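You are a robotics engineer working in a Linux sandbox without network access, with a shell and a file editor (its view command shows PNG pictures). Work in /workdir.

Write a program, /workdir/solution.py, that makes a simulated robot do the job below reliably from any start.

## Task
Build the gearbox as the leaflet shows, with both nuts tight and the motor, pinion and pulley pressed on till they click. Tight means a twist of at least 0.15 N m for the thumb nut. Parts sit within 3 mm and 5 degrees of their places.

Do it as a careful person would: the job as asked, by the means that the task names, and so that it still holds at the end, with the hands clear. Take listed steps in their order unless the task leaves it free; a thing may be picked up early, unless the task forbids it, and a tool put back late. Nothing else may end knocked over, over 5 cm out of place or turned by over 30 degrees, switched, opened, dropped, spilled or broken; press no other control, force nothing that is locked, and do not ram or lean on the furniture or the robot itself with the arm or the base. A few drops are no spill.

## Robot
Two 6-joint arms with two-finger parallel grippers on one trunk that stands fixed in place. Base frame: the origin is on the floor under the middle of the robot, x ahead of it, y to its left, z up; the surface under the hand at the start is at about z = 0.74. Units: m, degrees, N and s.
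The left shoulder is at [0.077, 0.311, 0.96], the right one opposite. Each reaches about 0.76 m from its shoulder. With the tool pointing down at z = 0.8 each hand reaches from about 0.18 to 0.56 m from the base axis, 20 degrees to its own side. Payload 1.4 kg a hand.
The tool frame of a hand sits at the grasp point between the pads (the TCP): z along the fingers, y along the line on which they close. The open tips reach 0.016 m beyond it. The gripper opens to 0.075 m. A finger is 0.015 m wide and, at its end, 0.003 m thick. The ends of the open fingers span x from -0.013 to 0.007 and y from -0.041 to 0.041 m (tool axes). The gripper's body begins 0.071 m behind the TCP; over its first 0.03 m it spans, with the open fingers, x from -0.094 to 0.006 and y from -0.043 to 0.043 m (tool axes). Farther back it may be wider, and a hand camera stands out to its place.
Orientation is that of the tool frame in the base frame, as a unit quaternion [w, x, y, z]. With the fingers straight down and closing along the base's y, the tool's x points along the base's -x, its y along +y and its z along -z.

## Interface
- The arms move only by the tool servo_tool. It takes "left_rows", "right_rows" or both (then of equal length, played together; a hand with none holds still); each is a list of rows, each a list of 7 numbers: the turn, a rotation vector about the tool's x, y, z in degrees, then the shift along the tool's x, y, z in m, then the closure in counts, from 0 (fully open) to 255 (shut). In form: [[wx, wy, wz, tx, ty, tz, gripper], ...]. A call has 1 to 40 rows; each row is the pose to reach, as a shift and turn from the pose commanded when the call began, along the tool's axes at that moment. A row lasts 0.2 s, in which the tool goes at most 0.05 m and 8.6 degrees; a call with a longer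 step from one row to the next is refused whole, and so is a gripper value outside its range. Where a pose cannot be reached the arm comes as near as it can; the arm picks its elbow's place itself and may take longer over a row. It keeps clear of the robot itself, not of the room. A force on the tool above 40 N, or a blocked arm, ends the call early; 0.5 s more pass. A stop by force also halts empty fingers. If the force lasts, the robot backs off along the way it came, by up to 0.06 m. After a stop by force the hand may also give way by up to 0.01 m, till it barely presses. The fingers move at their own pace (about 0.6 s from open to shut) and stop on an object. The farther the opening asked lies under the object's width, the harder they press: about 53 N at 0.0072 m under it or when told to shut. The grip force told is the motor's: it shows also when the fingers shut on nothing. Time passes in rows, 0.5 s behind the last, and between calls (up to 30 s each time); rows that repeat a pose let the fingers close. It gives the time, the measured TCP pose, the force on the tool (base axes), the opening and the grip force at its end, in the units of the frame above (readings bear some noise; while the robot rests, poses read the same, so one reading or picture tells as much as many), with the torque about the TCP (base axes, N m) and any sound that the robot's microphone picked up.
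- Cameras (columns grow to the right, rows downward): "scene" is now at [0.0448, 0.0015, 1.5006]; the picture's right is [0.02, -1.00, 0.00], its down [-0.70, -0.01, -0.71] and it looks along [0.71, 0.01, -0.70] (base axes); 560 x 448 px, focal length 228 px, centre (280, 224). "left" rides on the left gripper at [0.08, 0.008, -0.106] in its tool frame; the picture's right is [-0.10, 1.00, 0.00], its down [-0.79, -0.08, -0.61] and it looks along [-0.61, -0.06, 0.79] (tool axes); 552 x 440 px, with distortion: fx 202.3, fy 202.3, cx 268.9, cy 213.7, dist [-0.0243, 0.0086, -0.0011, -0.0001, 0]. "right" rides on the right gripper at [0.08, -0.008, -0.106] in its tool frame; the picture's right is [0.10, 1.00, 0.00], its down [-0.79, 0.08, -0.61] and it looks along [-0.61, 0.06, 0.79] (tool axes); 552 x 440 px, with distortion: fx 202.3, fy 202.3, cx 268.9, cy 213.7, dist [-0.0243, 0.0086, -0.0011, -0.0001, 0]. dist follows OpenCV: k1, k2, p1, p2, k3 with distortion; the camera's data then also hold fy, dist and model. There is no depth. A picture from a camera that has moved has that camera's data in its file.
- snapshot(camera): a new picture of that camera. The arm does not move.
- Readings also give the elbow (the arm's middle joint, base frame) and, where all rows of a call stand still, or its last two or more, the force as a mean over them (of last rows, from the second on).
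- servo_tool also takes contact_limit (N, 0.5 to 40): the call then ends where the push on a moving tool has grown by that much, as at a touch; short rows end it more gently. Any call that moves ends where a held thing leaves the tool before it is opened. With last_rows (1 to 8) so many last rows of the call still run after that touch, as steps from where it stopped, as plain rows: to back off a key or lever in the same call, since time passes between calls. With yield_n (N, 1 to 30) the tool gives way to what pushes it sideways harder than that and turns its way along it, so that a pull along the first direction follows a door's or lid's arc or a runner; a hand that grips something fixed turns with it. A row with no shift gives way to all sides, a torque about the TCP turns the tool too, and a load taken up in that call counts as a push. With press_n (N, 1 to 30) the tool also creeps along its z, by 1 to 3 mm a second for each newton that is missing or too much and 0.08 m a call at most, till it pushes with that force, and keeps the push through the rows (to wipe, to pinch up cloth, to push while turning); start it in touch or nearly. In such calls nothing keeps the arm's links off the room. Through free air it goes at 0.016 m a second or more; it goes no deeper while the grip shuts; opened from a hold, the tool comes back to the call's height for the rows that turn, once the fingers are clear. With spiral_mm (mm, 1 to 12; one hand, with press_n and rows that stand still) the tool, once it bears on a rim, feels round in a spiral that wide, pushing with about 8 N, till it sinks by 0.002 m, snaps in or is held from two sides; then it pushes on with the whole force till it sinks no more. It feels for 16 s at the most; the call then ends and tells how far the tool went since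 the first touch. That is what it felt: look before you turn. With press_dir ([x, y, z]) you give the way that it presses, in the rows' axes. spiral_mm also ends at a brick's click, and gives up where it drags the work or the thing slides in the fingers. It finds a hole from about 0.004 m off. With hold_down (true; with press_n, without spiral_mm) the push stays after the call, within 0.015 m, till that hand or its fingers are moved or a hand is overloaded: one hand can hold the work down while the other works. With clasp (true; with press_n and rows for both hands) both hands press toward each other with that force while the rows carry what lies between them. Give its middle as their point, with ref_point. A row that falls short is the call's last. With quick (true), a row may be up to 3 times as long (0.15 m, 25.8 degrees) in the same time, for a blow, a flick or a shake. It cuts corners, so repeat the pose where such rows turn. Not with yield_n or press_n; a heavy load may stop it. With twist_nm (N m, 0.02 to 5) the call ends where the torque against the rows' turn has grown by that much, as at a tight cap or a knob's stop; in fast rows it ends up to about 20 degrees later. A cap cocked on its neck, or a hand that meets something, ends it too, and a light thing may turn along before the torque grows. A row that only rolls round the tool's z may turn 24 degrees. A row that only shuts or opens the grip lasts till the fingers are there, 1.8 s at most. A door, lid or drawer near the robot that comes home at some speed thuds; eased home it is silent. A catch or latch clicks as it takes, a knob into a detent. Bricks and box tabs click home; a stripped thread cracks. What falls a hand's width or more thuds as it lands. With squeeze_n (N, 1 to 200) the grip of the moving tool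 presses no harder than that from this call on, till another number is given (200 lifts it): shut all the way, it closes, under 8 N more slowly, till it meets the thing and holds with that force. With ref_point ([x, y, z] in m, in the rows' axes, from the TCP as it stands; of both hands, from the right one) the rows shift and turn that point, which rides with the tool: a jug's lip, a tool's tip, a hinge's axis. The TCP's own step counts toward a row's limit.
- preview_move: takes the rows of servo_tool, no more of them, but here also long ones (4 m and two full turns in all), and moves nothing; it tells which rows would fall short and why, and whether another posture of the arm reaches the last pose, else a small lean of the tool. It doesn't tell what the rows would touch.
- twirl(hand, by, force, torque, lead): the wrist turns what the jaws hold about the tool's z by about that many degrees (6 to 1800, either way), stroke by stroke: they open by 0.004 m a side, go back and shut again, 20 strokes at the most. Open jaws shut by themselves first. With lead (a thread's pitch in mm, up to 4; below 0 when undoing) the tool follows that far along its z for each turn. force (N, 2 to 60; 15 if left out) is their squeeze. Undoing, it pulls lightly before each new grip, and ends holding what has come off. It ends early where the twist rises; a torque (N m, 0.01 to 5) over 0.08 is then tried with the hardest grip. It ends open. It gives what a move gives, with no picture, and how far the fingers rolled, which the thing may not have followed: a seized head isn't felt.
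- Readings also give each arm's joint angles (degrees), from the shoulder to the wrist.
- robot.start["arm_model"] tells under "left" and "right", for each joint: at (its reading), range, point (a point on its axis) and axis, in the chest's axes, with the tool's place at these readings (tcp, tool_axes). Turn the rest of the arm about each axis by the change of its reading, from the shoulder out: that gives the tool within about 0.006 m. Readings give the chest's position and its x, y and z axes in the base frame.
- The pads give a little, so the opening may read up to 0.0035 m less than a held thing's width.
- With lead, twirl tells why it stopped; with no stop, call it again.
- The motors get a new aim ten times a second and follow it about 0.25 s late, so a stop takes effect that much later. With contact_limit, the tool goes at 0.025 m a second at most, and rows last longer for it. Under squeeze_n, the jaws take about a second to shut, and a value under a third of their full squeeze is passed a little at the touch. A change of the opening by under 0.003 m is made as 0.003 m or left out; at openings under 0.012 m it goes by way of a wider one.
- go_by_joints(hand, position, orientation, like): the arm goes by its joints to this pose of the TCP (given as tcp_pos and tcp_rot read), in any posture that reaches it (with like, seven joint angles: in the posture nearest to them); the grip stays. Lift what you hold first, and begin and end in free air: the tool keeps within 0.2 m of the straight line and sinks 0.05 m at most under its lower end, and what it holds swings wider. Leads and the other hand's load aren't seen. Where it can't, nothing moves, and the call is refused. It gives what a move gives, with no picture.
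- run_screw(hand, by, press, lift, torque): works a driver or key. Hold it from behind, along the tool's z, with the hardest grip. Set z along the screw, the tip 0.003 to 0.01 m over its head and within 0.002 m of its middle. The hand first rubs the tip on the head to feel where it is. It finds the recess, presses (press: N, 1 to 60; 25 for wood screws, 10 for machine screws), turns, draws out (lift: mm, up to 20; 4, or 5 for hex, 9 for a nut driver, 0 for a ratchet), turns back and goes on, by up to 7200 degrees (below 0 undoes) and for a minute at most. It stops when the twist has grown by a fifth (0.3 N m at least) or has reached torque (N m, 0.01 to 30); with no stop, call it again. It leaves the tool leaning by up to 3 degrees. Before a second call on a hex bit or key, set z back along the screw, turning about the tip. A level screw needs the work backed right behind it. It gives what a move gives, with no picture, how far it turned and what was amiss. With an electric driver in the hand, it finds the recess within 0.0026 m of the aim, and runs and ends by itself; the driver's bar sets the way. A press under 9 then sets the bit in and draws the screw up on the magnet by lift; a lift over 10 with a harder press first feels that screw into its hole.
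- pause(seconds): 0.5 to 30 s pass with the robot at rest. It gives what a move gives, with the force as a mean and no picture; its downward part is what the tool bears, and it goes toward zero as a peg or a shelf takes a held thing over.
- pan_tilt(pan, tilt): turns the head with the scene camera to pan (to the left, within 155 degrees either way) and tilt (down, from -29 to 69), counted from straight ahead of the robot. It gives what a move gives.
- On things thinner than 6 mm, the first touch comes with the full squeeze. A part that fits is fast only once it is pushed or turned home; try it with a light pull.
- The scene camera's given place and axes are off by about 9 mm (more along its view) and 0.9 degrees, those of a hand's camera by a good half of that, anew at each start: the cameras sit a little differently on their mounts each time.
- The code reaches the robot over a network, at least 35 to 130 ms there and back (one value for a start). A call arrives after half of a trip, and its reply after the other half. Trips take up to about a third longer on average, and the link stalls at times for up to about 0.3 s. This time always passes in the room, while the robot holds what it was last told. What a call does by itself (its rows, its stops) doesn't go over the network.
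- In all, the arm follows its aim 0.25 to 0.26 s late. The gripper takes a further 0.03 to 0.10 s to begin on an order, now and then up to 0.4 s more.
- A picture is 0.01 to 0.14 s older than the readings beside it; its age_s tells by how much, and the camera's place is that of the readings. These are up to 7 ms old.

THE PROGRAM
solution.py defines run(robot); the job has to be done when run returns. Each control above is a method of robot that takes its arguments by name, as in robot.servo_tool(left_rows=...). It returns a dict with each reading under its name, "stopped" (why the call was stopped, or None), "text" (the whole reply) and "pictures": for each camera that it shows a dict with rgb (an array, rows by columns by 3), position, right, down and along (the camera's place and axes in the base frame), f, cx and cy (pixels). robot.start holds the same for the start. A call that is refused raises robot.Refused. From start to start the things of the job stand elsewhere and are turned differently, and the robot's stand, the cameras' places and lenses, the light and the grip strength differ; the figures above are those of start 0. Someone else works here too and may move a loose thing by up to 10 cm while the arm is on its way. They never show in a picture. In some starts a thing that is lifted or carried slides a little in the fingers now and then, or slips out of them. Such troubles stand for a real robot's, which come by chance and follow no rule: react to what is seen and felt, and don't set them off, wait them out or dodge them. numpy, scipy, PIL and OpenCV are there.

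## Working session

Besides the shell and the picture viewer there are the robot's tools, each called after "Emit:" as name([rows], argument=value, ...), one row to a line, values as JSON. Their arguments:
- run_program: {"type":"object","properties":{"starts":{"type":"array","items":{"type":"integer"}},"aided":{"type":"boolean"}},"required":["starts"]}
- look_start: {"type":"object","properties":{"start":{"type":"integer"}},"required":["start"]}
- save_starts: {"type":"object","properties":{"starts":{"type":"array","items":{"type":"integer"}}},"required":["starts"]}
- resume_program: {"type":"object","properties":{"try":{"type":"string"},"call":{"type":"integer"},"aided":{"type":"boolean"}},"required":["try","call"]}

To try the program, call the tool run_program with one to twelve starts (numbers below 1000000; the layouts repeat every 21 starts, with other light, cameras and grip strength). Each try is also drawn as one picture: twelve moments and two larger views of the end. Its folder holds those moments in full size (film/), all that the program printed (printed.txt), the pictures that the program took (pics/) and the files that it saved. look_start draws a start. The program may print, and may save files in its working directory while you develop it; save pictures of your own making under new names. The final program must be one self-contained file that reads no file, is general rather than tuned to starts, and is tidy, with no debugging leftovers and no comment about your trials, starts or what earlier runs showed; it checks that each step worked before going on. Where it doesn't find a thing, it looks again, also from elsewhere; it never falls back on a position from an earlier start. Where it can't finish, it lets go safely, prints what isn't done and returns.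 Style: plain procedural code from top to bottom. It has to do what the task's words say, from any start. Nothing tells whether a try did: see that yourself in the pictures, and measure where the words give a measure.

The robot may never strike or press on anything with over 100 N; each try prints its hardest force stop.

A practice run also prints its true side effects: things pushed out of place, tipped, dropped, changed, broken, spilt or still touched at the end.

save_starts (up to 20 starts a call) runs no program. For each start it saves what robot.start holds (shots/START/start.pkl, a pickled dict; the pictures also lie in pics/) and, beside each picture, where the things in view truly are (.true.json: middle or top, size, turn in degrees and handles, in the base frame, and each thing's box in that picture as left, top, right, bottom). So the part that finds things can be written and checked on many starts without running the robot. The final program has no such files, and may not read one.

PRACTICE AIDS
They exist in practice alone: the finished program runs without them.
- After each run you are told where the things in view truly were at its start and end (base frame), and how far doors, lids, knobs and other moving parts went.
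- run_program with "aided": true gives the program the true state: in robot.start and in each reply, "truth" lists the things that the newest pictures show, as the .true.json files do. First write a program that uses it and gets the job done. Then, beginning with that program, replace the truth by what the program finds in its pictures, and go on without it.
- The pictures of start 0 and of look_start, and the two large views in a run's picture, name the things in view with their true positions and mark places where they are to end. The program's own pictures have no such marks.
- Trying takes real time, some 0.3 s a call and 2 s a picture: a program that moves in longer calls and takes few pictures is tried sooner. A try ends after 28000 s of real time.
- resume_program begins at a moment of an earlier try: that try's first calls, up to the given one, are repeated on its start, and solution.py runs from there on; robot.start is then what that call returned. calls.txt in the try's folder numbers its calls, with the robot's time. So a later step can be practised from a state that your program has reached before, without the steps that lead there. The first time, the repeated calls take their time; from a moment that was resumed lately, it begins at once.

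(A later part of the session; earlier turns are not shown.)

View /tmp/a.png

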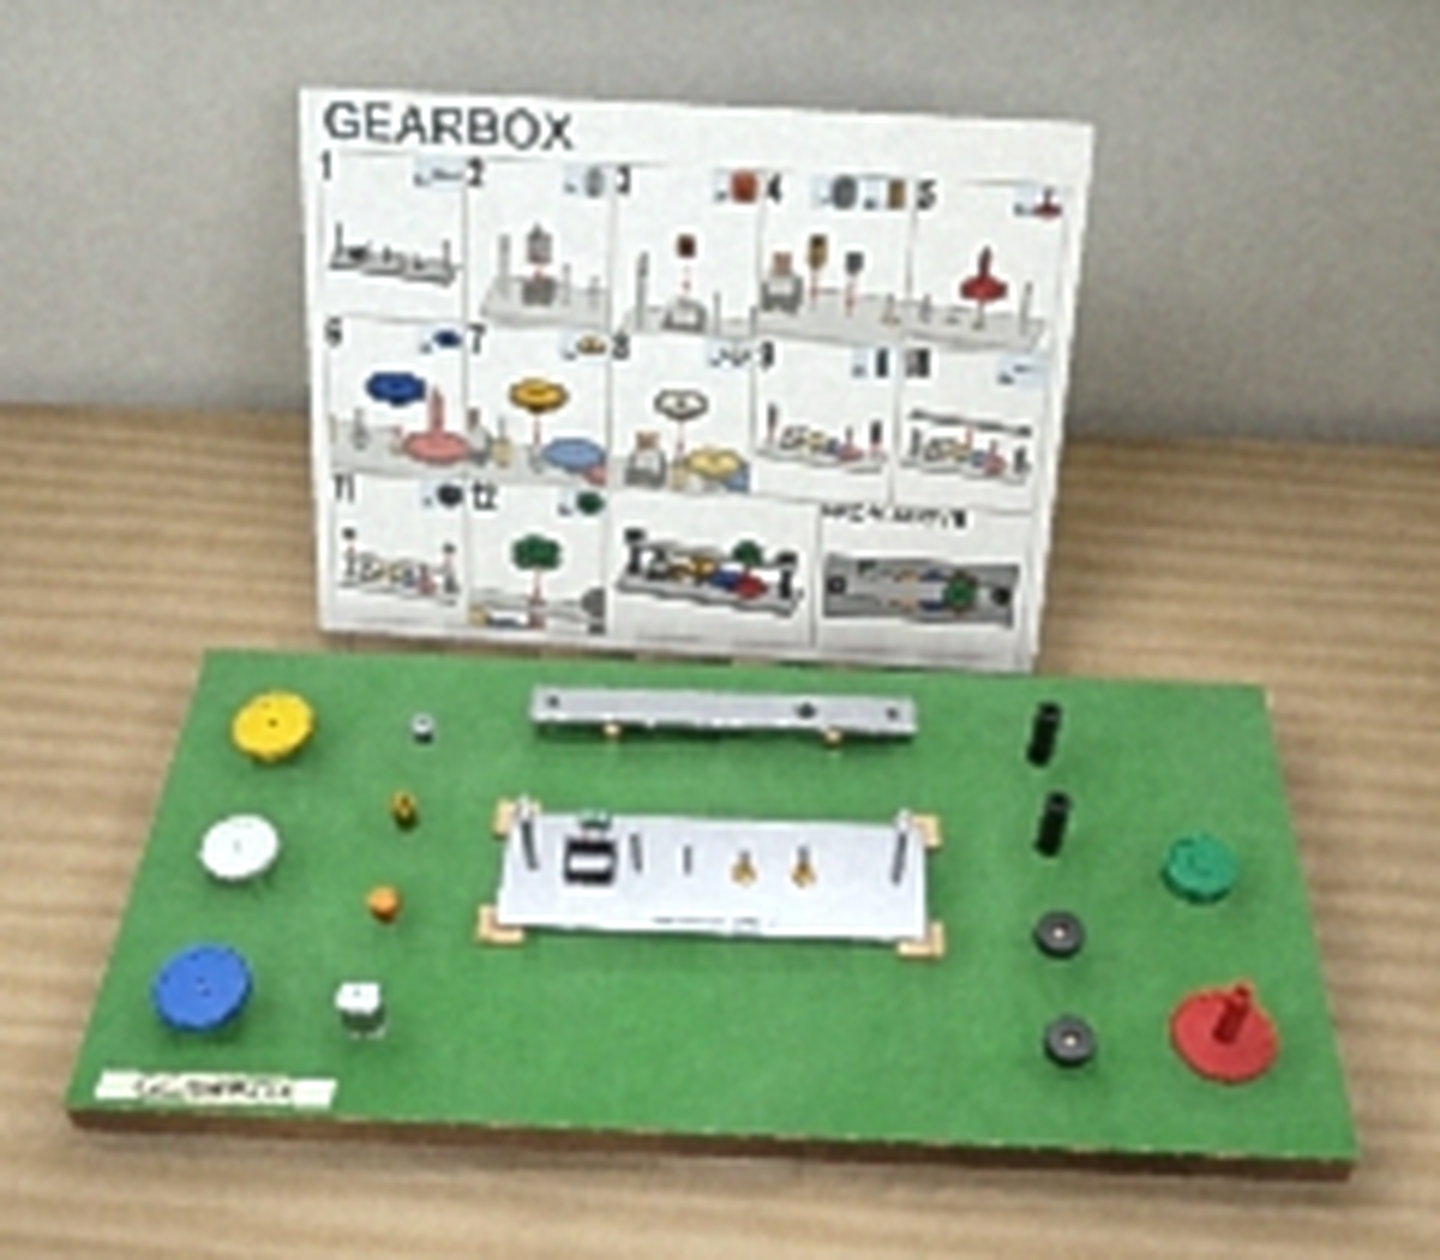

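```bash
mkdir -p /workdir/dev; cd /workdir/dev; cat > kin.py <<'EOF'
import numpy as np, pickle
from scipy.spatial.transform import Rotation as Rot
from scipy.optimize import least_squares
def fk(m, q, chest=(0,0,0.96)):
    R=np.eye(3); p=np.zeros(3)
    for j in range(7):
        a=np.array(m['axis'][j],float)
        if np.linalg.norm(a)<.5: continue
        a/=np.linalg.norm(a)
        Rj=Rot.from_rotvec(a*np.radians(q[j]-m['at'][j])).as_matrix()
        c=np.array(m['point'][j])
        p=p+R@(c-Rj@c); R=R@Rj
    A=np.array(m['tool_axes']).T
    u,_,v=np.linalg.svd(A); A=u@v
    return R@np.array(m['tcp'])+p+np.array(chest), R@A
IDX=[0,1,3,4,5,6]
def ik(m,p,R,q0=None):
    q=np.array(m['at'] if q0 is None else q0,float)
    lo=np.array([m['range'][i][0] for i in IDX]);hi=np.array([m['range'][i][1] for i in IDX])
    def f(x):
        qq=q.copy();qq[IDX]=x
        pp,RR=fk(m,qq)
        return np.r_[(pp-p)*1000,Rot.from_matrix(RR@R.T).as_rotvec()*200]
    r=least_squares(f,np.clip(q[IDX],lo+.1,hi-.1),bounds=(lo,hi))
    q[IDX]=r.x
    return q,np.linalg.norm(r.fun)
def toolR(az,tilt,roll=0):
    D=np.array([[-1,0,0],[0,1,0],[0,0,-1.]])
    return Rot.from_euler('z',az,degrees=True).as_matrix()@Rot.from_euler('y',-tilt,degrees=True).as_matrix()@D@Rot.from_euler('z',roll,degrees=True).as_matrix()
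if __name__=='__main__':
    d=pickle.load(open('/workdir/shots/0/start.pkl','rb'))
    M=d['arm_model']
    np.set_printoptions(precision=0,suppress=True,linewidth=200)
    T=[('left','motor',(.455,.19,.785)),('left','yellow',(.629,.27,.775)),('left','short',(.635,.19,.772)),('left','pillarL',(.545,.125,.82)),('left','mount',(.545,.09,.79)),('left','ax3',(.545,.01,.79)),('right','ax3',(.545,.01,.79)),('right','pillarR',(.545,-.07,.82)),('left','bar',(.65,.05,.778)),('right','sleeve',(.635,-.145,.795))]
    for h,n,p in T:
        print(h,n)
        for az in ([0,-30,-60,-90] if h=='left' else [0,30,60,90]):
            s=''
            for t in (0,10,20,30,40,50):
                q,e=ik(M[h],np.array(p),toolR(az,t))
                s+=f' t{t}:'+(f'el{q[3]:4.0f} w{q[4]:4.0f}' if e<.5 else f'  err{e:5.0f}  ')
            print('  az',az,s)
EOF
python3 kin.py
```

```text
left motor
  az 0  t0:el  78 w  52 t10:el  93 w  36 t20:el 106 w  20 t30:el 118 w   4 t40:el 129 w -14 t50:el 138 w -33
  az -30  t0:el  78 w  52 t10:el  93 w  36 t20:el 106 w  20 t30:el 118 w   3 t40:el 129 w -14 t50:el 138 w -33
  az -60  t0:el  82 w  50 t10:el  93 w  38 t20:el 103 w  27 t30:el 112 w  15 t40:el 120 w   3 t50:el 126 w -10
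  az -90  t0:el  89 w  47 t10:el  93 w  42 t20:el  97 w  39 t30:el  99 w  37 t40:el 101 w  35 t50:el 101 w  36
left yellow
  az 0  t0:  err   51   t10:  err   24   t20:el  29 w  55 t30:el  63 w  27 t40:el  81 w   5 t50:el  94 w -15
  az -30  t0:  err   48   t10:  err   24   t20:el  14 w  65 t30:el  58 w  33 t40:el  75 w  13 t50:el  88 w  -6
  az -60  t0:  err   39   t10:  err   24   t20:  err    9   t30:el  33 w  57 t40:el  51 w  41 t50:el  62 w  28
  az -90  t0:  err   25   t10:  err   23   t20:  err   22   t30:  err   23   t40:  err   24   t50:  err   28  
left short
  az 0  t0:  err   60   t10:  err   34   t20:  err    7   t30:el  53 w  32 t40:el  74 w   9 t50:el  88 w -11
  az -30  t0:  err   59   t10:  err   34   t20:  err    8   t30:el  51 w  34 t40:el  72 w  12 t50:el  86 w  -8
  az -60  t0:  err   52   t10:  err   33   t20:  err   16   t30:el  23 w  58 t40:el  51 w  36 t50:el  65 w  19
  az -90  t0:  err   39   t10:  err   33   t20:  err   28   t30:  err   25   t40:  err   22   t50:  err   22  
left pillarL
  az 0  t0:  err   20   t10:el  34 w  68 t20:el  64 w  44 t30:el  82 w  26 t40:el  96 w   7 t50:el 108 w -11
  az -30  t0:  err   21   t10:el  34 w  68 t20:el  65 w  43 t30:el  83 w  23 t40:el  98 w   5 t50:el 110 w -14
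  az -60  t0:  err   15   t10:el  35 w  70 t20:el  60 w  50 t30:el  75 w  34 t40:el  88 w  19 t50:el  98 w   3
  az -90  t0:  err    4   t10:el  36 w  73 t20:el  48 w  64 t30:el  56 w  58 t40:el  62 w  53 t50:el  66 w  48
left mount
  az 0  t0:  err   24   t10:el  21 w  72 t20:el  59 w  43 t30:el  78 w  24 t40:el  92 w   6 t50:el 103 w -13
  az -30  t0:  err   26   t10:el  20 w  71 t20:el  61 w  41 t30:el  81 w  20 t40:el  95 w   1 t50:el 107 w -19
  az -60  t0:  err   21   t10:el  22 w  72 t20:el  56 w  47 t30:el  74 w  30 t40:el  87 w  14 t50:el  97 w  -3
  az -90  t0:  err   10   t10:el  24 w  75 t20:el  44 w  62 t30:el  55 w  53 t40:el  62 w  46 t50:el  68 w  39
left ax3
  az 0  t0:  err   46   t10:  err   22   t20:el  22 w  63 t30:el  58 w  36 t40:el  75 w  16 t50:el  88 w  -2
  az -30  t0:  err   49   t10:  err   22   t20:el  33 w  54 t30:el  64 w  28 t40:el  82 w   7 t50:el  96 w -13
  az -60  t0:  err   46   t10:  err   22   t20:el  24 w  62 t30:el  58 w  35 t40:el  76 w  15 t50:el  89 w  -3
  az -90  t0:  err   36   t10:  err   22   t20:  err    8   t30:el  33 w  59 t40:el  50 w  45 t50:el  61 w  33
right ax3
  az 0  t0:  err   52   t10:  err   29   t20:  err    6   t30:el  50 w  40 t40:el  69 w  20 t50:el  83 w   1
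  az 30  t0:  err   56   t10:  err   29   t20:  err    2   t30:el  58 w  31 t40:el  78 w   9 t50:el  92 w -11
  az 60  t0:  err   53   t10:  err   29   t20:  err    5   t30:el  53 w  37 t40:el  72 w  17 t50:el  86 w  -3
  az 90  t0:  err   44   t10:  err   29   t20:  err   14   t30:  err    1   t40:el  45 w  46 t50:el  58 w  33
right pillarR
  az 0  t0:  err   32   t10:  err    8   t20:el  50 w  51 t30:el  71 w  31 t40:el  87 w  13 t50:el  99 w  -5
  az 30  t0:  err   35   t10:  err    8   t20:el  53 w  48 t30:el  75 w  27 t40:el  91 w   7 t50:el 104 w -12
  az 60  t0:  err   30   t10:  err    8   t20:el  48 w  54 t30:el  68 w  36 t40:el  83 w  19 t50:el  94 w   1
  az 90  t0:  err   19   t10:  err    7   t20:el  31 w  71 t30:el  47 w  59 t40:el  57 w  50 t50:el  65 w  42
left bar
  az 0  t0:  err   94   t10:  err   69   t20:  err   44   t30:  err   20   t40:el  31 w  34 t50:el  59 w   8
  az -30  t0:  err   96   t10:  err   69   t20:  err   43   t30:  err   16   t40:el  41 w  26 t50:el  65 w   1
  az -60  t0:  err   91   t10:  err   69   t20:  err   47   t30:  err   26   t40:  err    6   t50:el  46 w  21
  az -90  t0:  err   80   t10:  err   68   t20:  err   58   t30:  err   48   t40:  err   39   t50:  err   31  
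right sleeve
  az 0  t0:  err   68   t10:  err   42   t20:  err   16   t30:el  42 w  40 t40:el  67 w  16 t50:el  83 w  -4
  az 30  t0:  err   68   t10:  err   42   t20:  err   16   t30:el  42 w  40 t40:el  67 w  16 t50:el  83 w  -4
  az 60  t0:  err   61   t10:  err   42   t20:  err   23   t30:  err    4   t40:el  47 w  37 t50:el  64 w  19
  az 90  t0:  err   49   t10:  err   41   t20:  err   34   t30:  err   29   t40:  err   24   t50:  err   20  
```

```bash
cd /workdir/dev; cat > lib0.py <<'EOF'
import numpy as np, pickle, time
from scipy.spatial.transform import Rotation as Rot
np.set_printoptions(precision=4,suppress=True,linewidth=200)
S={}
LOG=[]
def toolR(az,tilt,roll=0):
    D=np.array([[-1,0,0],[0,1,0],[0,0,-1.]])
    return Rot.from_euler('z',az,degrees=True).as_matrix()@Rot.from_euler('y',-tilt,degrees=True).as_matrix()@D@Rot.from_euler('z',roll,degrees=True).as_matrix()
def pose(h,r=None):
    r=r or S['r']
    w,x,y,z=r[h+'_tcp_rot']
    return np.array(r[h+'_tcp_pos']),Rot.from_quat([x,y,z,w]).as_matrix()
def init(robot):
    S['robot']=robot;S['r']=robot.start
    for h in('left','right'):
        S[h]=dict(cmd=pose(h),g=0)
    LOG.append(('start',{},robot.start,None))
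def call(name,**k):
    r=getattr(S['robot'],name)(**k)
    if 'left_tcp_pos' in r: S['r']=r
    LOG.append((name,k,r,{h:S[h]['cmd'] for h in('left','right')}))
    return r
def rows_to(h,path,g=None):
    p0,R0=S[h]['cmd']
    if g is not None:S[h]['g']=g
    return [[*map(float,np.degrees(Rot.from_matrix(R0.T@R).as_rotvec())),*map(float,R0.T@(p-p0)),S[h]['g']] for p,R in path]
def line(h,p,R,step=.03,ang=6,hold=2):
    p0,R0=S[h]['cmd'];p=np.array(p,float)
    w=Rot.from_matrix(R@R0.T).as_rotvec()
    n=int(max(1,np.ceil(np.linalg.norm(p-p0)/step),np.ceil(np.degrees(np.linalg.norm(w))/ang)))
    return [(p0+(p-p0)*i/n,Rot.from_rotvec(w*i/n).as_matrix()@R0) for i in range(1,n+1)]+[(p,R)]*hold
def play(h,path,g=None,**k):
    while path:
        part,path=path[:40],path[40:]
        rows=rows_to(h,part,g)
        S[h]['cmd']=part[-1]
        r=call('servo_tool',**{h+'_rows':rows},**k)
        if r['stopped']:
            print('STOPPED',r['stopped']);break
    return r
def move(h,p,R,g=None,step=.03,ang=6,hold=2,**k):
    return play(h,line(h,p,R,step,ang,hold),g,**k)
def report(h,tag=''):
    p,R=pose(h);pc,Rc=S[h]['cmd'];r=S['r']
    print(tag,h,'t',r['clock'],'p',p,'err mm',np.round((p-pc)*1000,1),'deg',np.round(np.degrees(Rot.from_matrix(R@Rc.T).as_rotvec()),2),'F',r[h+'_ft_force'],'gap',r[h+'_finger_gap'],'q',r[h+'_joint angles'])
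def snap(c):
    return call('snapshot',camera=c)['pictures'][c]
def dump():
    pickle.dump(LOG,open('log.pkl','wb'))
EOF
cat > e1.py <<'EOF'
def run(robot):
    init(robot)
    try:
        h='left'
        r=move(h,[.45,.2,.98],toolR(-15,30)); report(h); print(r['text']); print(r.keys(), r['pictures'].keys())
        r=call('snapshot',camera=h);print(r['text'],r.keys())
        for p,az,t in [([.62,.13,1.0],0,52),([.67,.13,.96],0,50),([.67,.03,.96],0,50),([.67,.13,.90],0,45),([.66,.03,.90],0,45),([.6,.15,.95],-15,35)]:
            move(h,p,toolR(az,t));report(h);snap(h)
        move(h,[.35,.42,.98],toolR(0,10))
        h='right'
        move(h,[.45,-.2,.98],toolR(15,30)); report(h);snap(h)
        for p,az,t in [([.62,-.05,1.0],0,52),([.67,-.08,.96],0,50),([.67,-.08,.90],0,45),([.6,-.1,.95],15,35)]:
            move(h,p,toolR(az,t));report(h);snap(h)
    finally:
        dump()
EOF
cat lib0.py e1.py > ../solution.py
```

```text
(no output)
```

Emit:
run_program(starts=[1], aided=true)

```text
start 1: the program ran to its end; ended at 31 s after 25 calls; force stops 0; side effects: none; picture: runs/003_start1/film.png
truly, at the start (base frame, m): white double gear middle [0.547, 0.27, 0.772], turned -90.0 degrees; yellow double gear middle [0.629, 0.27, 0.772], turned -90.0 degrees; blue double gear middle [0.465, 0.27, 0.772], turned -90.0 degrees; red output gear middle [0.465, -0.22, 0.79], turned -90.0 degrees; long spacer middle [0.575, 0.19, 0.774], turned -90.0 degrees; short spacer middle [0.635, 0.19, 0.77], turned -90.0 degrees; pillar sleeve middle [0.575, -0.145, 0.785], turned -90.0 degrees; pillar sleeve middle [0.635, -0.145, 0.785], turned -90.0 degrees; bridge bar middle [0.65, 0.027, 0.777], turned -90.0 degrees; gearbox motor middle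 [0.455, 0.19, 0.782], turned -90.0 degrees; pinion gear middle [0.515, 0.19, 0.778], turned -90.0 degrees; thumb nut middle [0.455, -0.145, 0.772], turned -90.0 degrees; thumb nut middle [0.515, -0.145, 0.772], turned -90.0 degrees; output pulley middle [0.56, -0.22, 0.771], turned -90.0 degrees
truly, at the end (base frame, m): white double gear middle [0.547, 0.27, 0.772], turned -90.0 degrees; yellow double gear middle [0.629, 0.27, 0.772], turned -90.0 degrees; blue double gear middle [0.465, 0.27, 0.772], turned -90.0 degrees; red output gear middle [0.465, -0.22, 0.79], turned -90.0 degrees; long spacer middle [0.575, 0.19, 0.774], turned -90.0 degrees; short spacer middle [0.635, 0.19, 0.77], turned -90.0 degrees; pillar sleeve middle [0.575, -0.145, 0.785], turned -90.0 degrees; pillar sleeve middle [0.635, -0.145, 0.785], turned -90.0 degrees; bridge bar middle [0.65, 0.027, 0.777], turned -90.0 degrees; gearbox motor middle [0.455, 0.19, 0.782], turned -90.0 degrees; thumb nut middle [0.455, -0.145, 0.772], turned -90.0 degrees; thumb nut middle [0.515, -0.145, 0.772], turned -90.0 degrees; output pulley middle [0.56, -0.22, 0.771], turned -90.0 degrees; gearbox plate middle [0.545, 0.028, 0.797], turned -90.0 degrees; gearbox board middle [0.55, 0.025, 0.759], turned -90.0 degrees; gearbox leaflet middle [0.819, 0.056, 0.873], turned -92.0 degrees
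 the tool's z of: [120.0, -120.0]
chest position: [0.0, 0.0, 0.9601]
chest axes: [[1.0, 0.0, 0.0], [0.0, 1.0, 0.0], [0.0, 0.0, 1.0]]
head pan, tilt: [2.4, 50.3]
dict_keys(['stopped', 'text', 'clock', 'left_tcp_pos', 'left_tcp_rot', 'left_ft_force', 'left_mean force', 'left_moment', 'left_finger_gap', 'left_finger_force', 'left_joint angles', 'left_elbow', 'right_tcp_pos', 'right_tcp_rot', 'right_ft_force', 'right_mean force', 'right_moment', 'right_finger_gap', 'right_finger_force', 'right_joint angles', 'right_elbow', "left joints allow a turn about the tool's z of", 'chest position', 'chest axes', 'head pan, tilt', 'truth', 'pictures']) dict_keys([])
taken dict_keys(['stopped', 'text', 'taken', 'truth', 'pictures'])
 left t 5.8 p [0.6154 0.1332 1.0005] err mm [-4.6  3.2  0.5] deg [ 0.15  0.56 -0.31] F [-5.2, 1.7, -1.6] gap 0.075 q [20.2, 35.6, 0.0, 65.5, 29.2, 105.7, 12.6]
 left t 7.6 p [0.6684 0.1278 0.9659] err mm [-1.6 -2.2  5.9] deg [ 0.   -0.67  0.  ] F [-7.5, 1.9, -1.9] gap 0.075 q [18.7, 52.6, 0.0, 43.6, 34.6, 104.4, 12.1]
 left t 9.1 p [0.6686 0.0784 0.9645] err mm [-1.4 48.4  4.5] deg [-0.47 -0.82 -0.35] F [-6.2, 4.3, -0.9] gap 0.075 q [23.4, 64.4, 0.0, 21.2, 45.9, 107.4, 15.4]
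 left t 11.1 p [0.6668 0.1815 0.8906] err mm [-3.2 51.5 -9.4] deg [0.34 0.8  0.39] F [5.8, -2.1, -0.2] gap 0.075 q [13.0, 54.1, 0.0, 54.4, 28.1, 99.5, 9.4]
 left t 13.2 p [0.6596 0.0801 0.9045] err mm [-0.4 50.1  4.5] deg [-0.27 -0.69 -0.24] F [-6.4, 4.8, -1.3] gap 0.075 q [23.2, 62.6, 0.0, 35.7, 38.4, 106.0, 16.7]
 left t 15.4 p [0.5997 0.1975 0.9417] err mm [-0.3 47.5 -8.3] deg [0.17 0.37 0.1 ] F [6.2, -1.8, 0.7] gap 0.075 q [10.3, 42.1, 0.0, 59.7, 43.6, 87.5, -3.8]
 right t 22.4 p [ 0.447  -0.2015  0.9788] err mm [-3.  -1.5 -1.2] deg [0.14 0.57 0.16] F [-3.2, -1.1, -1.1] gap 0.075 q [14.1, 10.3, 0.0, 95.8, 44.4, 89.2, -0.8]
 right t 25.2 p [ 0.6199 -0.0516  1.004 ] err mm [-0.1 -1.6  4. ] deg [ 0.16 -0.31  0.2 ] F [-1.9, -1.9, 0.3] gap 0.075 q [28.5, 47.8, 0.0, 44.0, 39.4, 111.8, 18.3]
 right t 27.1 p [ 0.665  -0.0813  0.9438] err mm [ -5.   -1.3 -16.2] deg [-0.82  1.84 -0.13] F [5.7, 2.1, -0.2] gap 0.075 q [23.5, 67.1, 0.0, 18.9, 48.5, 108.0, 15.7]
 right t 28.6 p [ 0.67   -0.0799  0.9079] err mm [0.  0.1 7.9] deg [ 0.12 -1.01  0.3 ] F [-2.2, 0.1, 0.4] gap 0.075 q [22.9, 71.6, 0.0, 17.2, 47.5, 106.0, 16.2]
 right t 30.6 p [ 0.5981 -0.0992  0.9487] err mm [-1.9  0.8 -1.3] deg [-0.15 -0.36 -0.24] F [-9.2, -3.1, -3.7] gap 0.075 q [21.2, 50.4, 0.0, 43.8, 50.8, 93.9, 5.1]
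```

```bash
cd /workdir/runs/003_start1; ls . pics; head -c 1500 printed.txt; python3 -c "
import pickle
L=pickle.load(open('log.pkl','rb'))
for i,(n,k,r,c) in enumerate(L):
    if n=='servo_tool': print(i,[l for l in r['text'].split('\n') if not l.startswith(('left_','right_','chest','head','clock'))])
"; head -5 calls.txt
```

```text
.:
calls.txt
film
film.png
log.pkl
pics
printed.txt
solution.py

pics:
000_left.json
000_left.png
000_right.json
000_right.png
000_scene.json
000_scene.png
002_left.json
002_left.png
005_left.json
005_left.png
007_left.json
007_left.png
009_left.json
009_left.png
012_left.json
012_left.png
014_left.json
014_left.png
016_left.json
016_left.png
020_right.json
020_right.png
023_right.json
023_right.png
025_right.json
025_right.png
027_right.json
027_right.png
030_right.json
030_right.png
 left t 3.2 p [0.4462 0.2031 0.9795] err mm [-3.8  3.1 -0.5] deg [ 0.01  0.66 -0.25] F [-3.0, 2.6, -1.4] gap 0.075 q [13.9, 10.2, 0.0, 95.7, 44.8, 89.2, -1.1]
clock: 3.2
left_tcp_pos: [0.4462, 0.2031, 0.9795]
left_tcp_rot: [0.251, 0.128, 0.959, -0.035]
left_ft_force: [-3.0, 2.6, -1.4]
left_mean force: [-4.52, 1.9, -1.95]
left_moment: [-0.05, 0.0, -0.04]
left_finger_gap: 0.075
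left_finger_force: 0.1
left_joint angles: [13.9, 10.2, 0.0, 95.7, 44.8, 89.2, -1.1]
left_elbow: [0.125, 0.2842, 1.2202]
right_tcp_pos: [0.2644, -0.463, 0.9826]
right_tcp_rot: [0.006, 0.002, 1.0, 0.001]
right_ft_force: [1.3, 1.0, -0.9]
right_mean force: [0.0, 0.3, 0.18]
right_moment: [-0.01, 0.0, 0.01]
right_finger_gap: 0.075
right_finger_force: 0.1
right_joint angles: [-33.5, 5.0, 0.0, 98.7, 75.8, 89.5, -33.3]
right_elbow: [0.096, -0.3241, 1.223]
left joints allow a turn about the tool's z of: [120.0, -120.0]
chest position: [0.0, 0.0, 0.9601]
chest axes: [[1.0, 0.0, 0.0], [0.0, 1.0, 0.0], [0.0, 0.0, 1.0]]
head pan, tilt: [2.4, 50.3]
dict_keys(['stopped', 'text', 'clock', 'left_tcp_pos', 'left_tcp_rot', 'left_ft_force', 'left_mean force', 'left_moment', 'left_finger_gap', 'left_finger_force', 'left_joint angles', 'left_elbow', 'right_tcp_pos', 'right_tcp_rot', 'right_ft_force', 'right_mean force', 'right_moment', 'right_finger_gap', 'right_finger_force', 'right_joint angles', 'right_elbow', "left joints allow a turn about the tool's z of", 'chest position', 'chest axes', 'head pan, tilt', 'truth', 'pictu1 ["left joints allow a turn about the tool's z of: [120.0, -120.0]"]
3 ["left joints allow a turn about the tool's z of: [130.0, -100.0]"]
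5 ["left joints allow a turn about the tool's z of: [130.0, -100.0]"]
7 ['left hand out of reach, approached as far as the arm can: row 3 (row 3: the arm is stretched; short by 0.024 m and 0.0 degrees)', "left joints allow a turn about the tool's z of: [0.0, -100.0]"]
9 ["left joints allow a turn about the tool's z of: [130.0, -110.0]"]
11 ["left joints allow a turn about the tool's z of: [130.0, -100.0]"]
13 ["left joints allow a turn about the tool's z of: [110.0, -120.0]"]
15 ["left joints allow a turn about the tool's z of: [90.0, -150.0]"]
16 ["right joints allow a turn about the tool's z of: [120.0, -120.0]"]
18 ["right joints allow a turn about the tool's z of: [100.0, -140.0]"]
20 ["right joints allow a turn about the tool's z of: [100.0, 0.0]"]
22 ["right joints allow a turn about the tool's z of: [100.0, 0.0]"]
24 ["right joints allow a turn about the tool's z of: [110.0, -120.0]"]
1 3.2 s servo_tool
2 3.4 s snapshot
3 5.8 s servo_tool
4 6.0 s snapshot
5 7.6 s servo_tool
```

View /workdir/runs/003_start1/film.png

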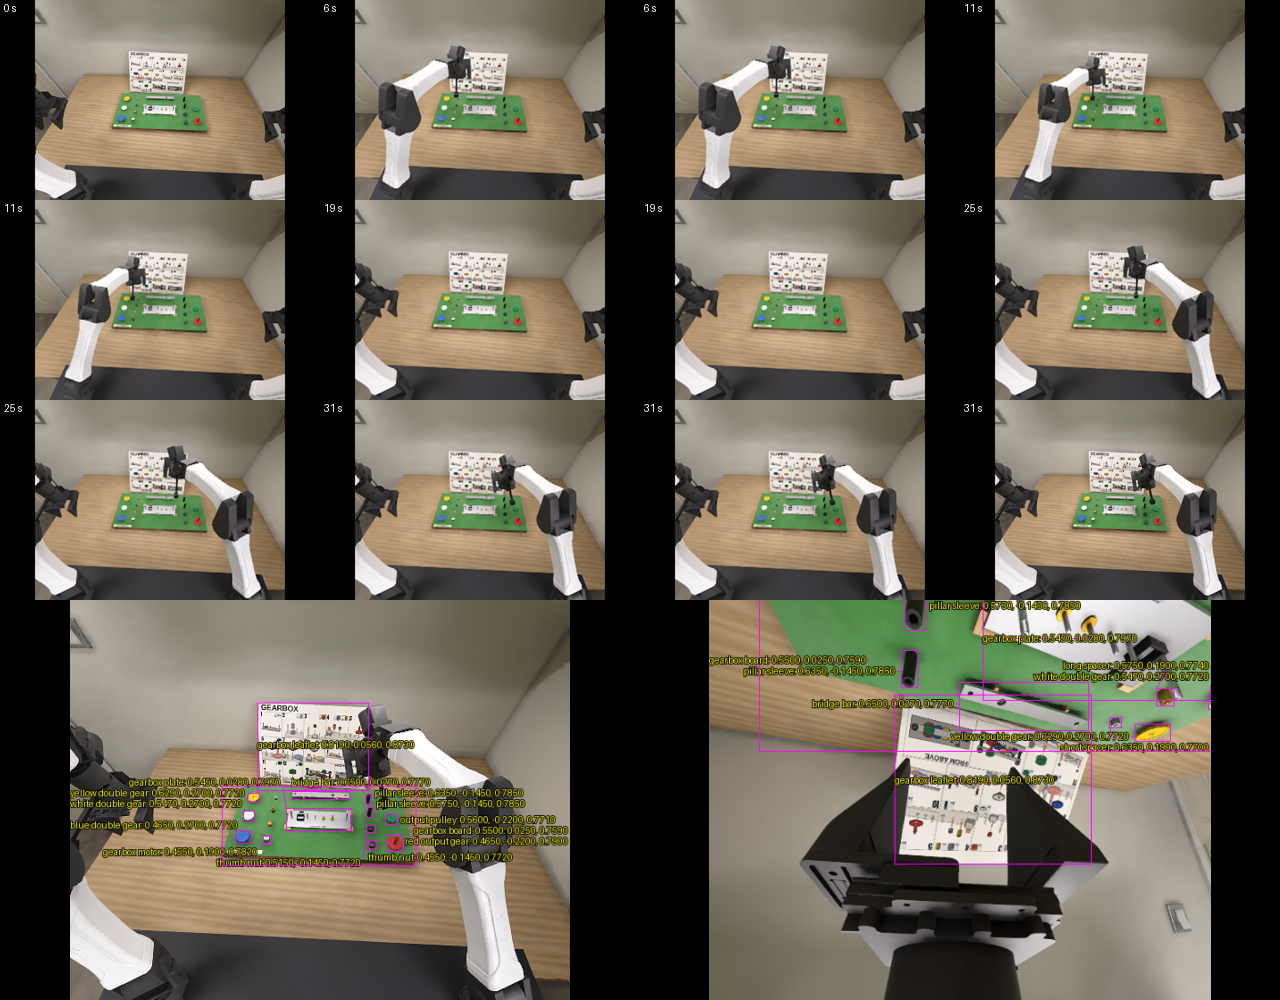

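```bash
cd /workdir/runs/003_start1; python3 -c "
from PIL import Image
fs=['005_left','007_left','009_left','012_left','014_left','023_right','025_right','027_right','002_left']
W=Image.new('RGB',(552*3,440*3))
for i,f in enumerate(fs): W.paste(Image.open(f'pics/{f}.png').rotate(180),(552*(i%3),440*(i//3)))
W.save('/tmp/a.png')"
```

```text
(no output)
```

View /tmp/a.png

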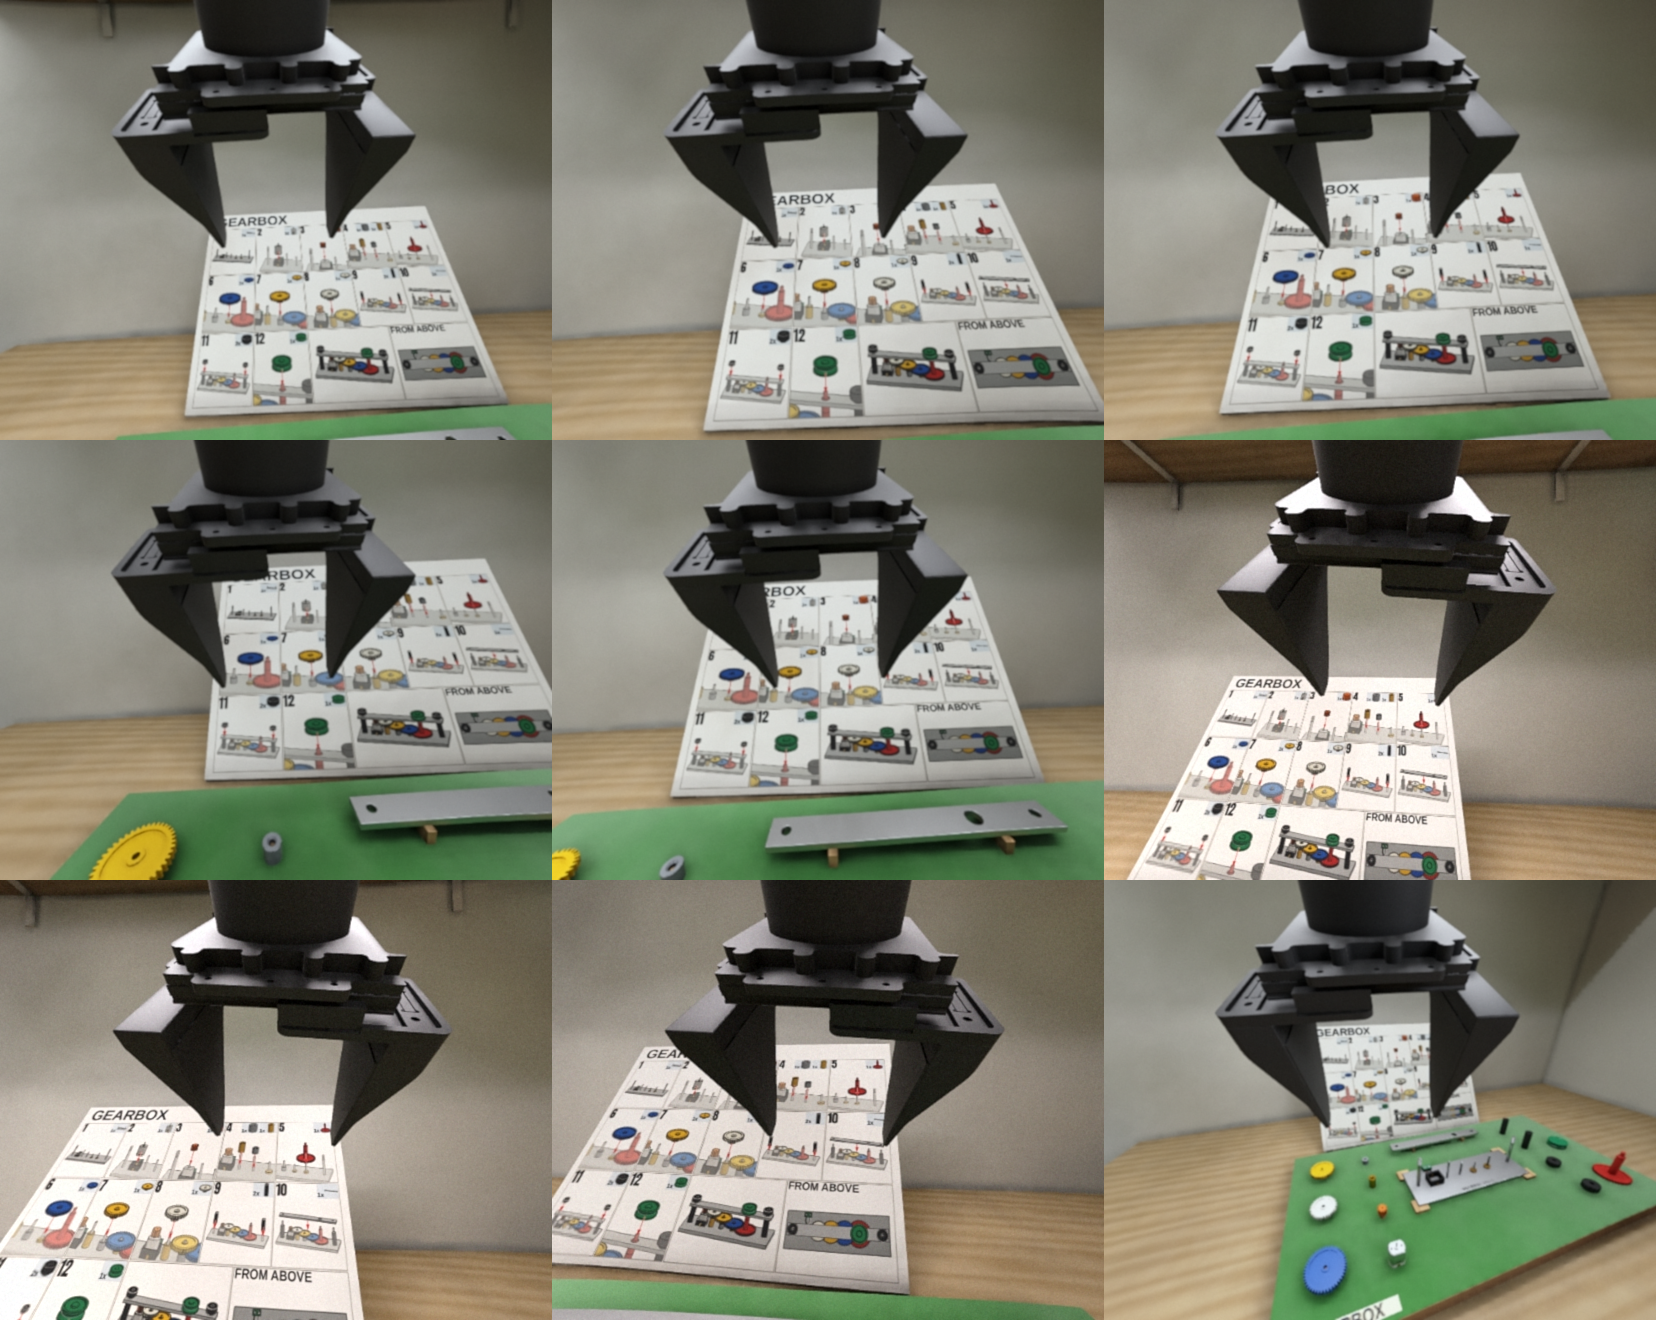

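```bash
cd /workdir/runs/003_start1; python3 -c "
from PIL import Image
a=Image.open('pics/007_left.png').rotate(180).crop((150,180,552,440)).resize((402*4,260*4),Image.LANCZOS)
a.save('/tmp/a.png')"
```

```text
(no output)
```

View /tmp/a.png

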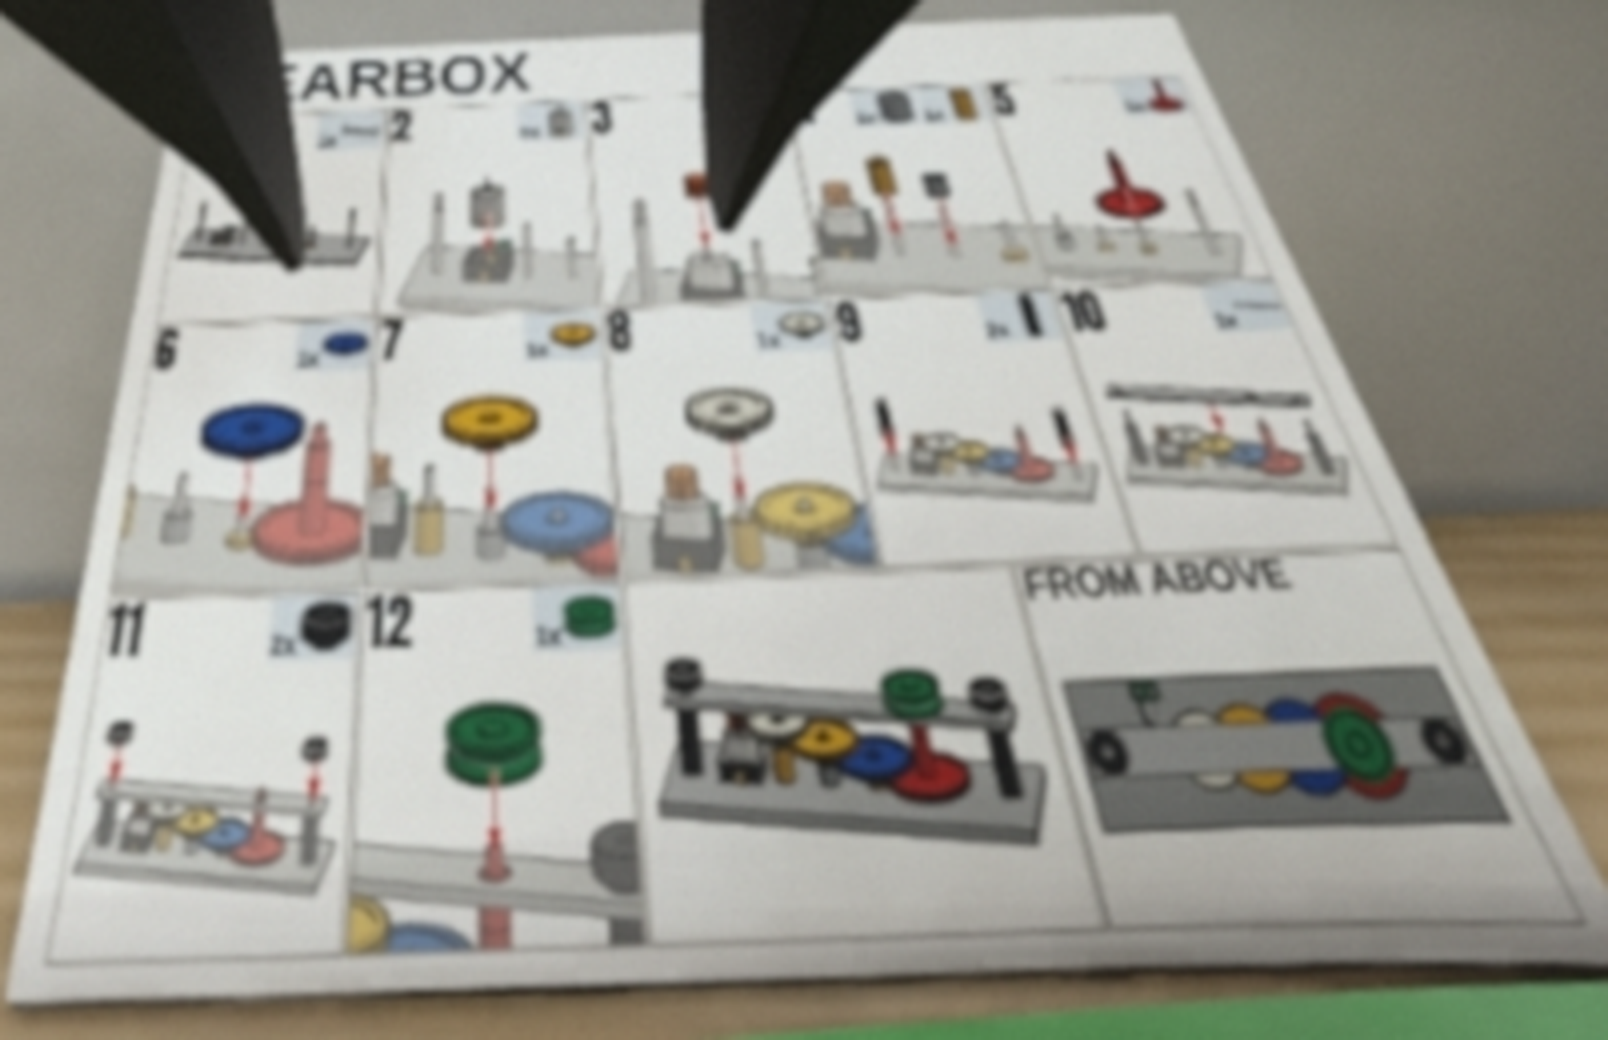

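```bash
cd /workdir/dev; cat > e2.py <<'EOF'
def run(robot):
    init(robot)
    try:
        h='left'
        move(h,[.42,.25,.95],toolR(-15,30))
        for p,az,t in [([.50,.19,.84],-15,20),([.49,.19,.83],0,40),([.55,.19,.83],0,35),([.55,.27,.82],0,35),([.52,.27,.82],0,20),([.61,.2,.83],0,40),([.61,.26,.83],0,40),
                       ([.57,.12,.87],-20,30),([.57,.08,.87],-20,35),([.6,.09,.87],0,42),([.56,.03,.87],-30,35),([.55,.03,.87],-70,40),([.5,.07,.86],-10,30),([.48,.07,.82],0,42),([.48,.02,.82],0,42),([.45,.12,.93],-20,25),([.45,.12,.93],-80,25)]:
            move(h,p,toolR(az,t));report(h);snap(h)
        move(h,[.45,.14,.9],toolR(-10,30))
        h='right'
        move(h,[.42,-.2,.95],toolR(15,30));
        move(h,[.40,-.06,.93],toolR(80,45));snap(h)
        move(h,[.42,-.2,.95],toolR(15,30));
        move('left',[.35,.42,.98],toolR(0,10))
        for p,az,t in [([.49,-.145,.84],10,20),([.49,-.145,.83],0,40),([.5,-.22,.86],0,25),([.48,-.22,.86],0,42),([.58,-.22,.85],0,35),([.58,-.15,.86],0,35),([.61,-.15,.86],0,42),
                       ([.57,-.08,.87],20,35),([.56,-.02,.87],30,38),([.55,-.03,.87],70,42),([.48,-.04,.82],0,42),([.45,-.08,.93],20,25),([.45,-.08,.93],80,25)]:
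            move(h,p,toolR(az,t));report(h);snap(h)
    finally:
        dump()
EOF
cat lib0.py e2.py > ../solution.py
```

```text
(no output)
```

Emit:
run_program(starts=[1], aided=true)

```text
start 1: the program ran to its end; ended at 86 s after 67 calls; force stops 0; side effects: none; picture: runs/004_start1/film.png
truly, at the start (base frame, m): white double gear middle [0.547, 0.27, 0.772], turned -90.0 degrees; yellow double gear middle [0.629, 0.27, 0.772], turned -90.0 degrees; blue double gear middle [0.465, 0.27, 0.772], turned -90.0 degrees; red output gear middle [0.465, -0.22, 0.79], turned -90.0 degrees; long spacer middle [0.575, 0.19, 0.774], turned -90.0 degrees; short spacer middle [0.635, 0.19, 0.77], turned -90.0 degrees; pillar sleeve middle [0.575, -0.145, 0.785], turned -90.0 degrees; pillar sleeve middle [0.635, -0.145, 0.785], turned -90.0 degrees; bridge bar middle [0.65, 0.027, 0.777], turned -90.0 degrees; gearbox motor middle [0.455, 0.19, 0.782], turned -90.0 degrees; pinion gear middle [0.515, 0.19, 0.778], turned -90.0 degrees; thumb nut middle [0.455, -0.145, 0.772], turned -90.0 degrees; thumb nut middle [0.515, -0.145, 0.772], turned -90.0 degrees; output pulley middle [0.56, -0.22, 0.771], turned -90.0 degrees
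truly, at the end (base frame, m): white double gear middle [0.547, 0.27, 0.772], turned -90.0 degrees; yellow double gear middle [0.629, 0.27, 0.772], turned -90.0 degrees; blue double gear middle [0.465, 0.27, 0.772], turned -90.0 degrees; red output gear middle [0.465, -0.22, 0.79], turned -90.0 degrees; long spacer middle [0.575, 0.19, 0.774], turned -90.0 degrees; short spacer middle [0.635, 0.19, 0.77], turned -90.0 degrees; pillar sleeve middle [0.575, -0.145, 0.785], turned -90.0 degrees; pillar sleeve middle [0.635, -0.145, 0.785], turned -90.0 degrees; bridge bar middle [0.65, 0.027, 0.777], turned -90.0 degrees; gearbox motor middle [0.455, 0.19, 0.782], turned -90.0 degrees; pinion gear middle [0.515, 0.19, 0.778], turned -90.0 degrees; thumb nut middle [0.455, -0.145, 0.772], turned -90.0 degrees; thumb nut middle [0.515, -0.145, 0.772], turned -90.0 degrees; output pulley middle [0.56, -0.22, 0.771], turned -90.0 degrees; gearbox plate middle [0.545, 0.027, 0.797], turned -90.0 degrees; gearbox board middle [0.55, 0.025, 0.759], turned -90.0 degrees
 1.1] gap 0.075 q [38.9, 37.8, 0.0, 97.9, 8.9, 114.4, 31.0]
 left t 36.7 p [0.4473 0.12   0.9222] err mm [-2.7  0.  -7.8] deg [0.33 0.45 0.24] F [0.6, -2.3, -1.0] gap 0.075 q [25.3, 22.3, 0.0, 91.8, 41.7, 92.4, 5.1]
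 left t 39.9 p [0.4492 0.1196 0.9311] err mm [-0.8 -0.4  1.1] deg [ 0.27 -0.55  0.19] F [-4.6, 1.1, -1.8] gap 0.075 q [21.6, 27.4, 0.0, 81.4, 57.0, 69.4, -55.7]
 right t 59.3 p [ 0.4911 -0.1457  0.8428] err mm [ 1.1 -0.7  2.8] deg [ 0.35 -0.33  0.08] F [-4.3, -2.3, 0.7] gap 0.075 q [19.9, 37.1, 0.0, 86.9, 35.9, 93.1, 9.3]
 right t 61.3 p [ 0.4897 -0.1462  0.8256] err mm [-0.3 -1.2 -4.4] deg [-0.19  1.1   0.18] F [3.4, 0.6, -0.7] gap 0.075 q [23.2, 28.2, 0.0, 112.3, 2.9, 104.4, 18.1]
 right t 63.1 p [ 0.4994 -0.22    0.8631] err mm [-0.6  0.   3.1] deg [ 0.05 -0.77 -0.22] F [-3.9, 0.4, -0.6] gap 0.075 q [11.1, 29.0, 0.0, 96.2, 29.4, 94.8, 10.3]
 right t 64.9 p [ 0.4798 -0.2206  0.857 ] err mm [-0.2 -0.6 -3. ] deg [ 0.15  0.67 -0.07] F [4.3, 0.1, -1.1] gap 0.075 q [13.0, 17.1, 0.0, 121.8, 0.5, 98.5, 9.9]
 right t 66.9 p [ 0.5797 -0.2185  0.8531] err mm [-0.3  1.5  3.1] deg [-0.04 -0.53 -0.25] F [-5.0, -0.3, 0.0] gap 0.075 q [10.1, 39.5, 0.0, 85.1, 20.4, 96.0, 8.4]
 right t 68.7 p [ 0.5811 -0.1482  0.8637] err mm [1.1 1.8 3.7] deg [ 0.4  -0.53  0.25] F [-3.0, -2.3, 0.2] gap 0.075 q [18.1, 42.9, 0.0, 76.5, 26.3, 99.9, 14.9]
 right t 70.2 p [ 0.6092 -0.1468  0.8655] err mm [-0.8  3.2  5.5] deg [ 0.64 -0.09  0.25] F [-2.6, -1.7, 0.7] gap 0.075 q [17.8, 44.4, 0.0, 76.5, 18.3, 101.2, 13.6]
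 right t 72.4 p [ 0.5715 -0.0813  0.8739] err mm [ 1.5 -1.3  3.9] deg [ 0.13 -0.56 -0.54] F [-3.1, -2.3, 0.5] gap 0.075 q [23.6, 44.7, 0.0, 71.0, 28.8, 92.5, 3.4]
 right t 74.2 p [ 0.5613 -0.0227  0.8741] err mm [ 1.3 -2.7  4.1] deg [ 0.03 -0.36 -0.63] F [-3.8, -2.9, 0.9] gap 0.075 q [28.9, 46.5, 0.0, 69.0, 26.2, 89.9, -0.4]
 right t 76.9 p [ 0.5509 -0.0284  0.8749] err mm [0.9 1.6 4.9] deg [ 0.15 -0.59 -0.36] F [-3.8, -1.5, -0.5] gap 0.075 q [23.2, 47.6, 0.0, 67.1, 32.9, 61.0, -38.1]
 right t 80.5 p [ 0.4801 -0.0406  0.8201] err mm [ 0.1 -0.6  0.1] deg [0.09 0.16 0.4 ] F [-1.4, -2.6, -0.1] gap 0.075 q [37.1, 36.1, 0.0, 101.3, 6.8, 113.5, 29.1]
 right t 82.7 p [ 0.4479 -0.0805  0.9215] err mm [-2.1 -0.5 -8.5] deg [-0.4   0.55 -0.02] F [1.1, 1.2, -1.7] gap 0.075 q [30.2, 26.7, 0.0, 85.5, 43.9, 94.4, 9.4]
 right t 85.9 p [ 0.4491 -0.0795  0.9324] err mm [-0.9  0.5  2.4] deg [-0.19 -0.26 -0.36] F [-5.4, -1.2, -2.2] gap 0.075 q [26.5, 31.0, 0.0, 75.8, 57.5, 70.5, -50.5]
```

```bash
cd /workdir/dev; cat > mont.py <<'EOF'
import sys,glob,os
from PIL import Image, ImageDraw
# mont.py run cols scale crop(l,t,r,b of upright picture) idx...
run,cols,sc,crop=sys.argv[1],int(sys.argv[2]),float(sys.argv[3]),eval(sys.argv[4])
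fs=sorted(f for f in glob.glob(f'/workdir/runs/{run}*/pics/*.png'))
sel=eval(sys.argv[5]) if len(sys.argv)>5 else range(len(fs))
w,h=int((crop[2]-crop[0])*sc),int((crop[3]-crop[1])*sc)
sel=[i for i in sel if i<len(fs)]
W=Image.new('RGB',(w*cols,h*((len(sel)+cols-1)//cols)))
for k,i in enumerate(sel):
    im=Image.open(fs[i])
    if 'scene' not in fs[i]: im=im.rotate(180)
    im=im.crop(crop).resize((w,h),Image.LANCZOS)
    ImageDraw.Draw(im).text((3,3),f'{i}:'+os.path.basename(fs[i])[:-4],fill=(255,0,255))
    W.paste(im,(w*(k%cols),h*(k//cols)))
W.save('/tmp/a.png')
EOF
python3 mont.py 004 3 1 "(0,150,552,440)" "range(3,21)"
```

```text
(no output)
```

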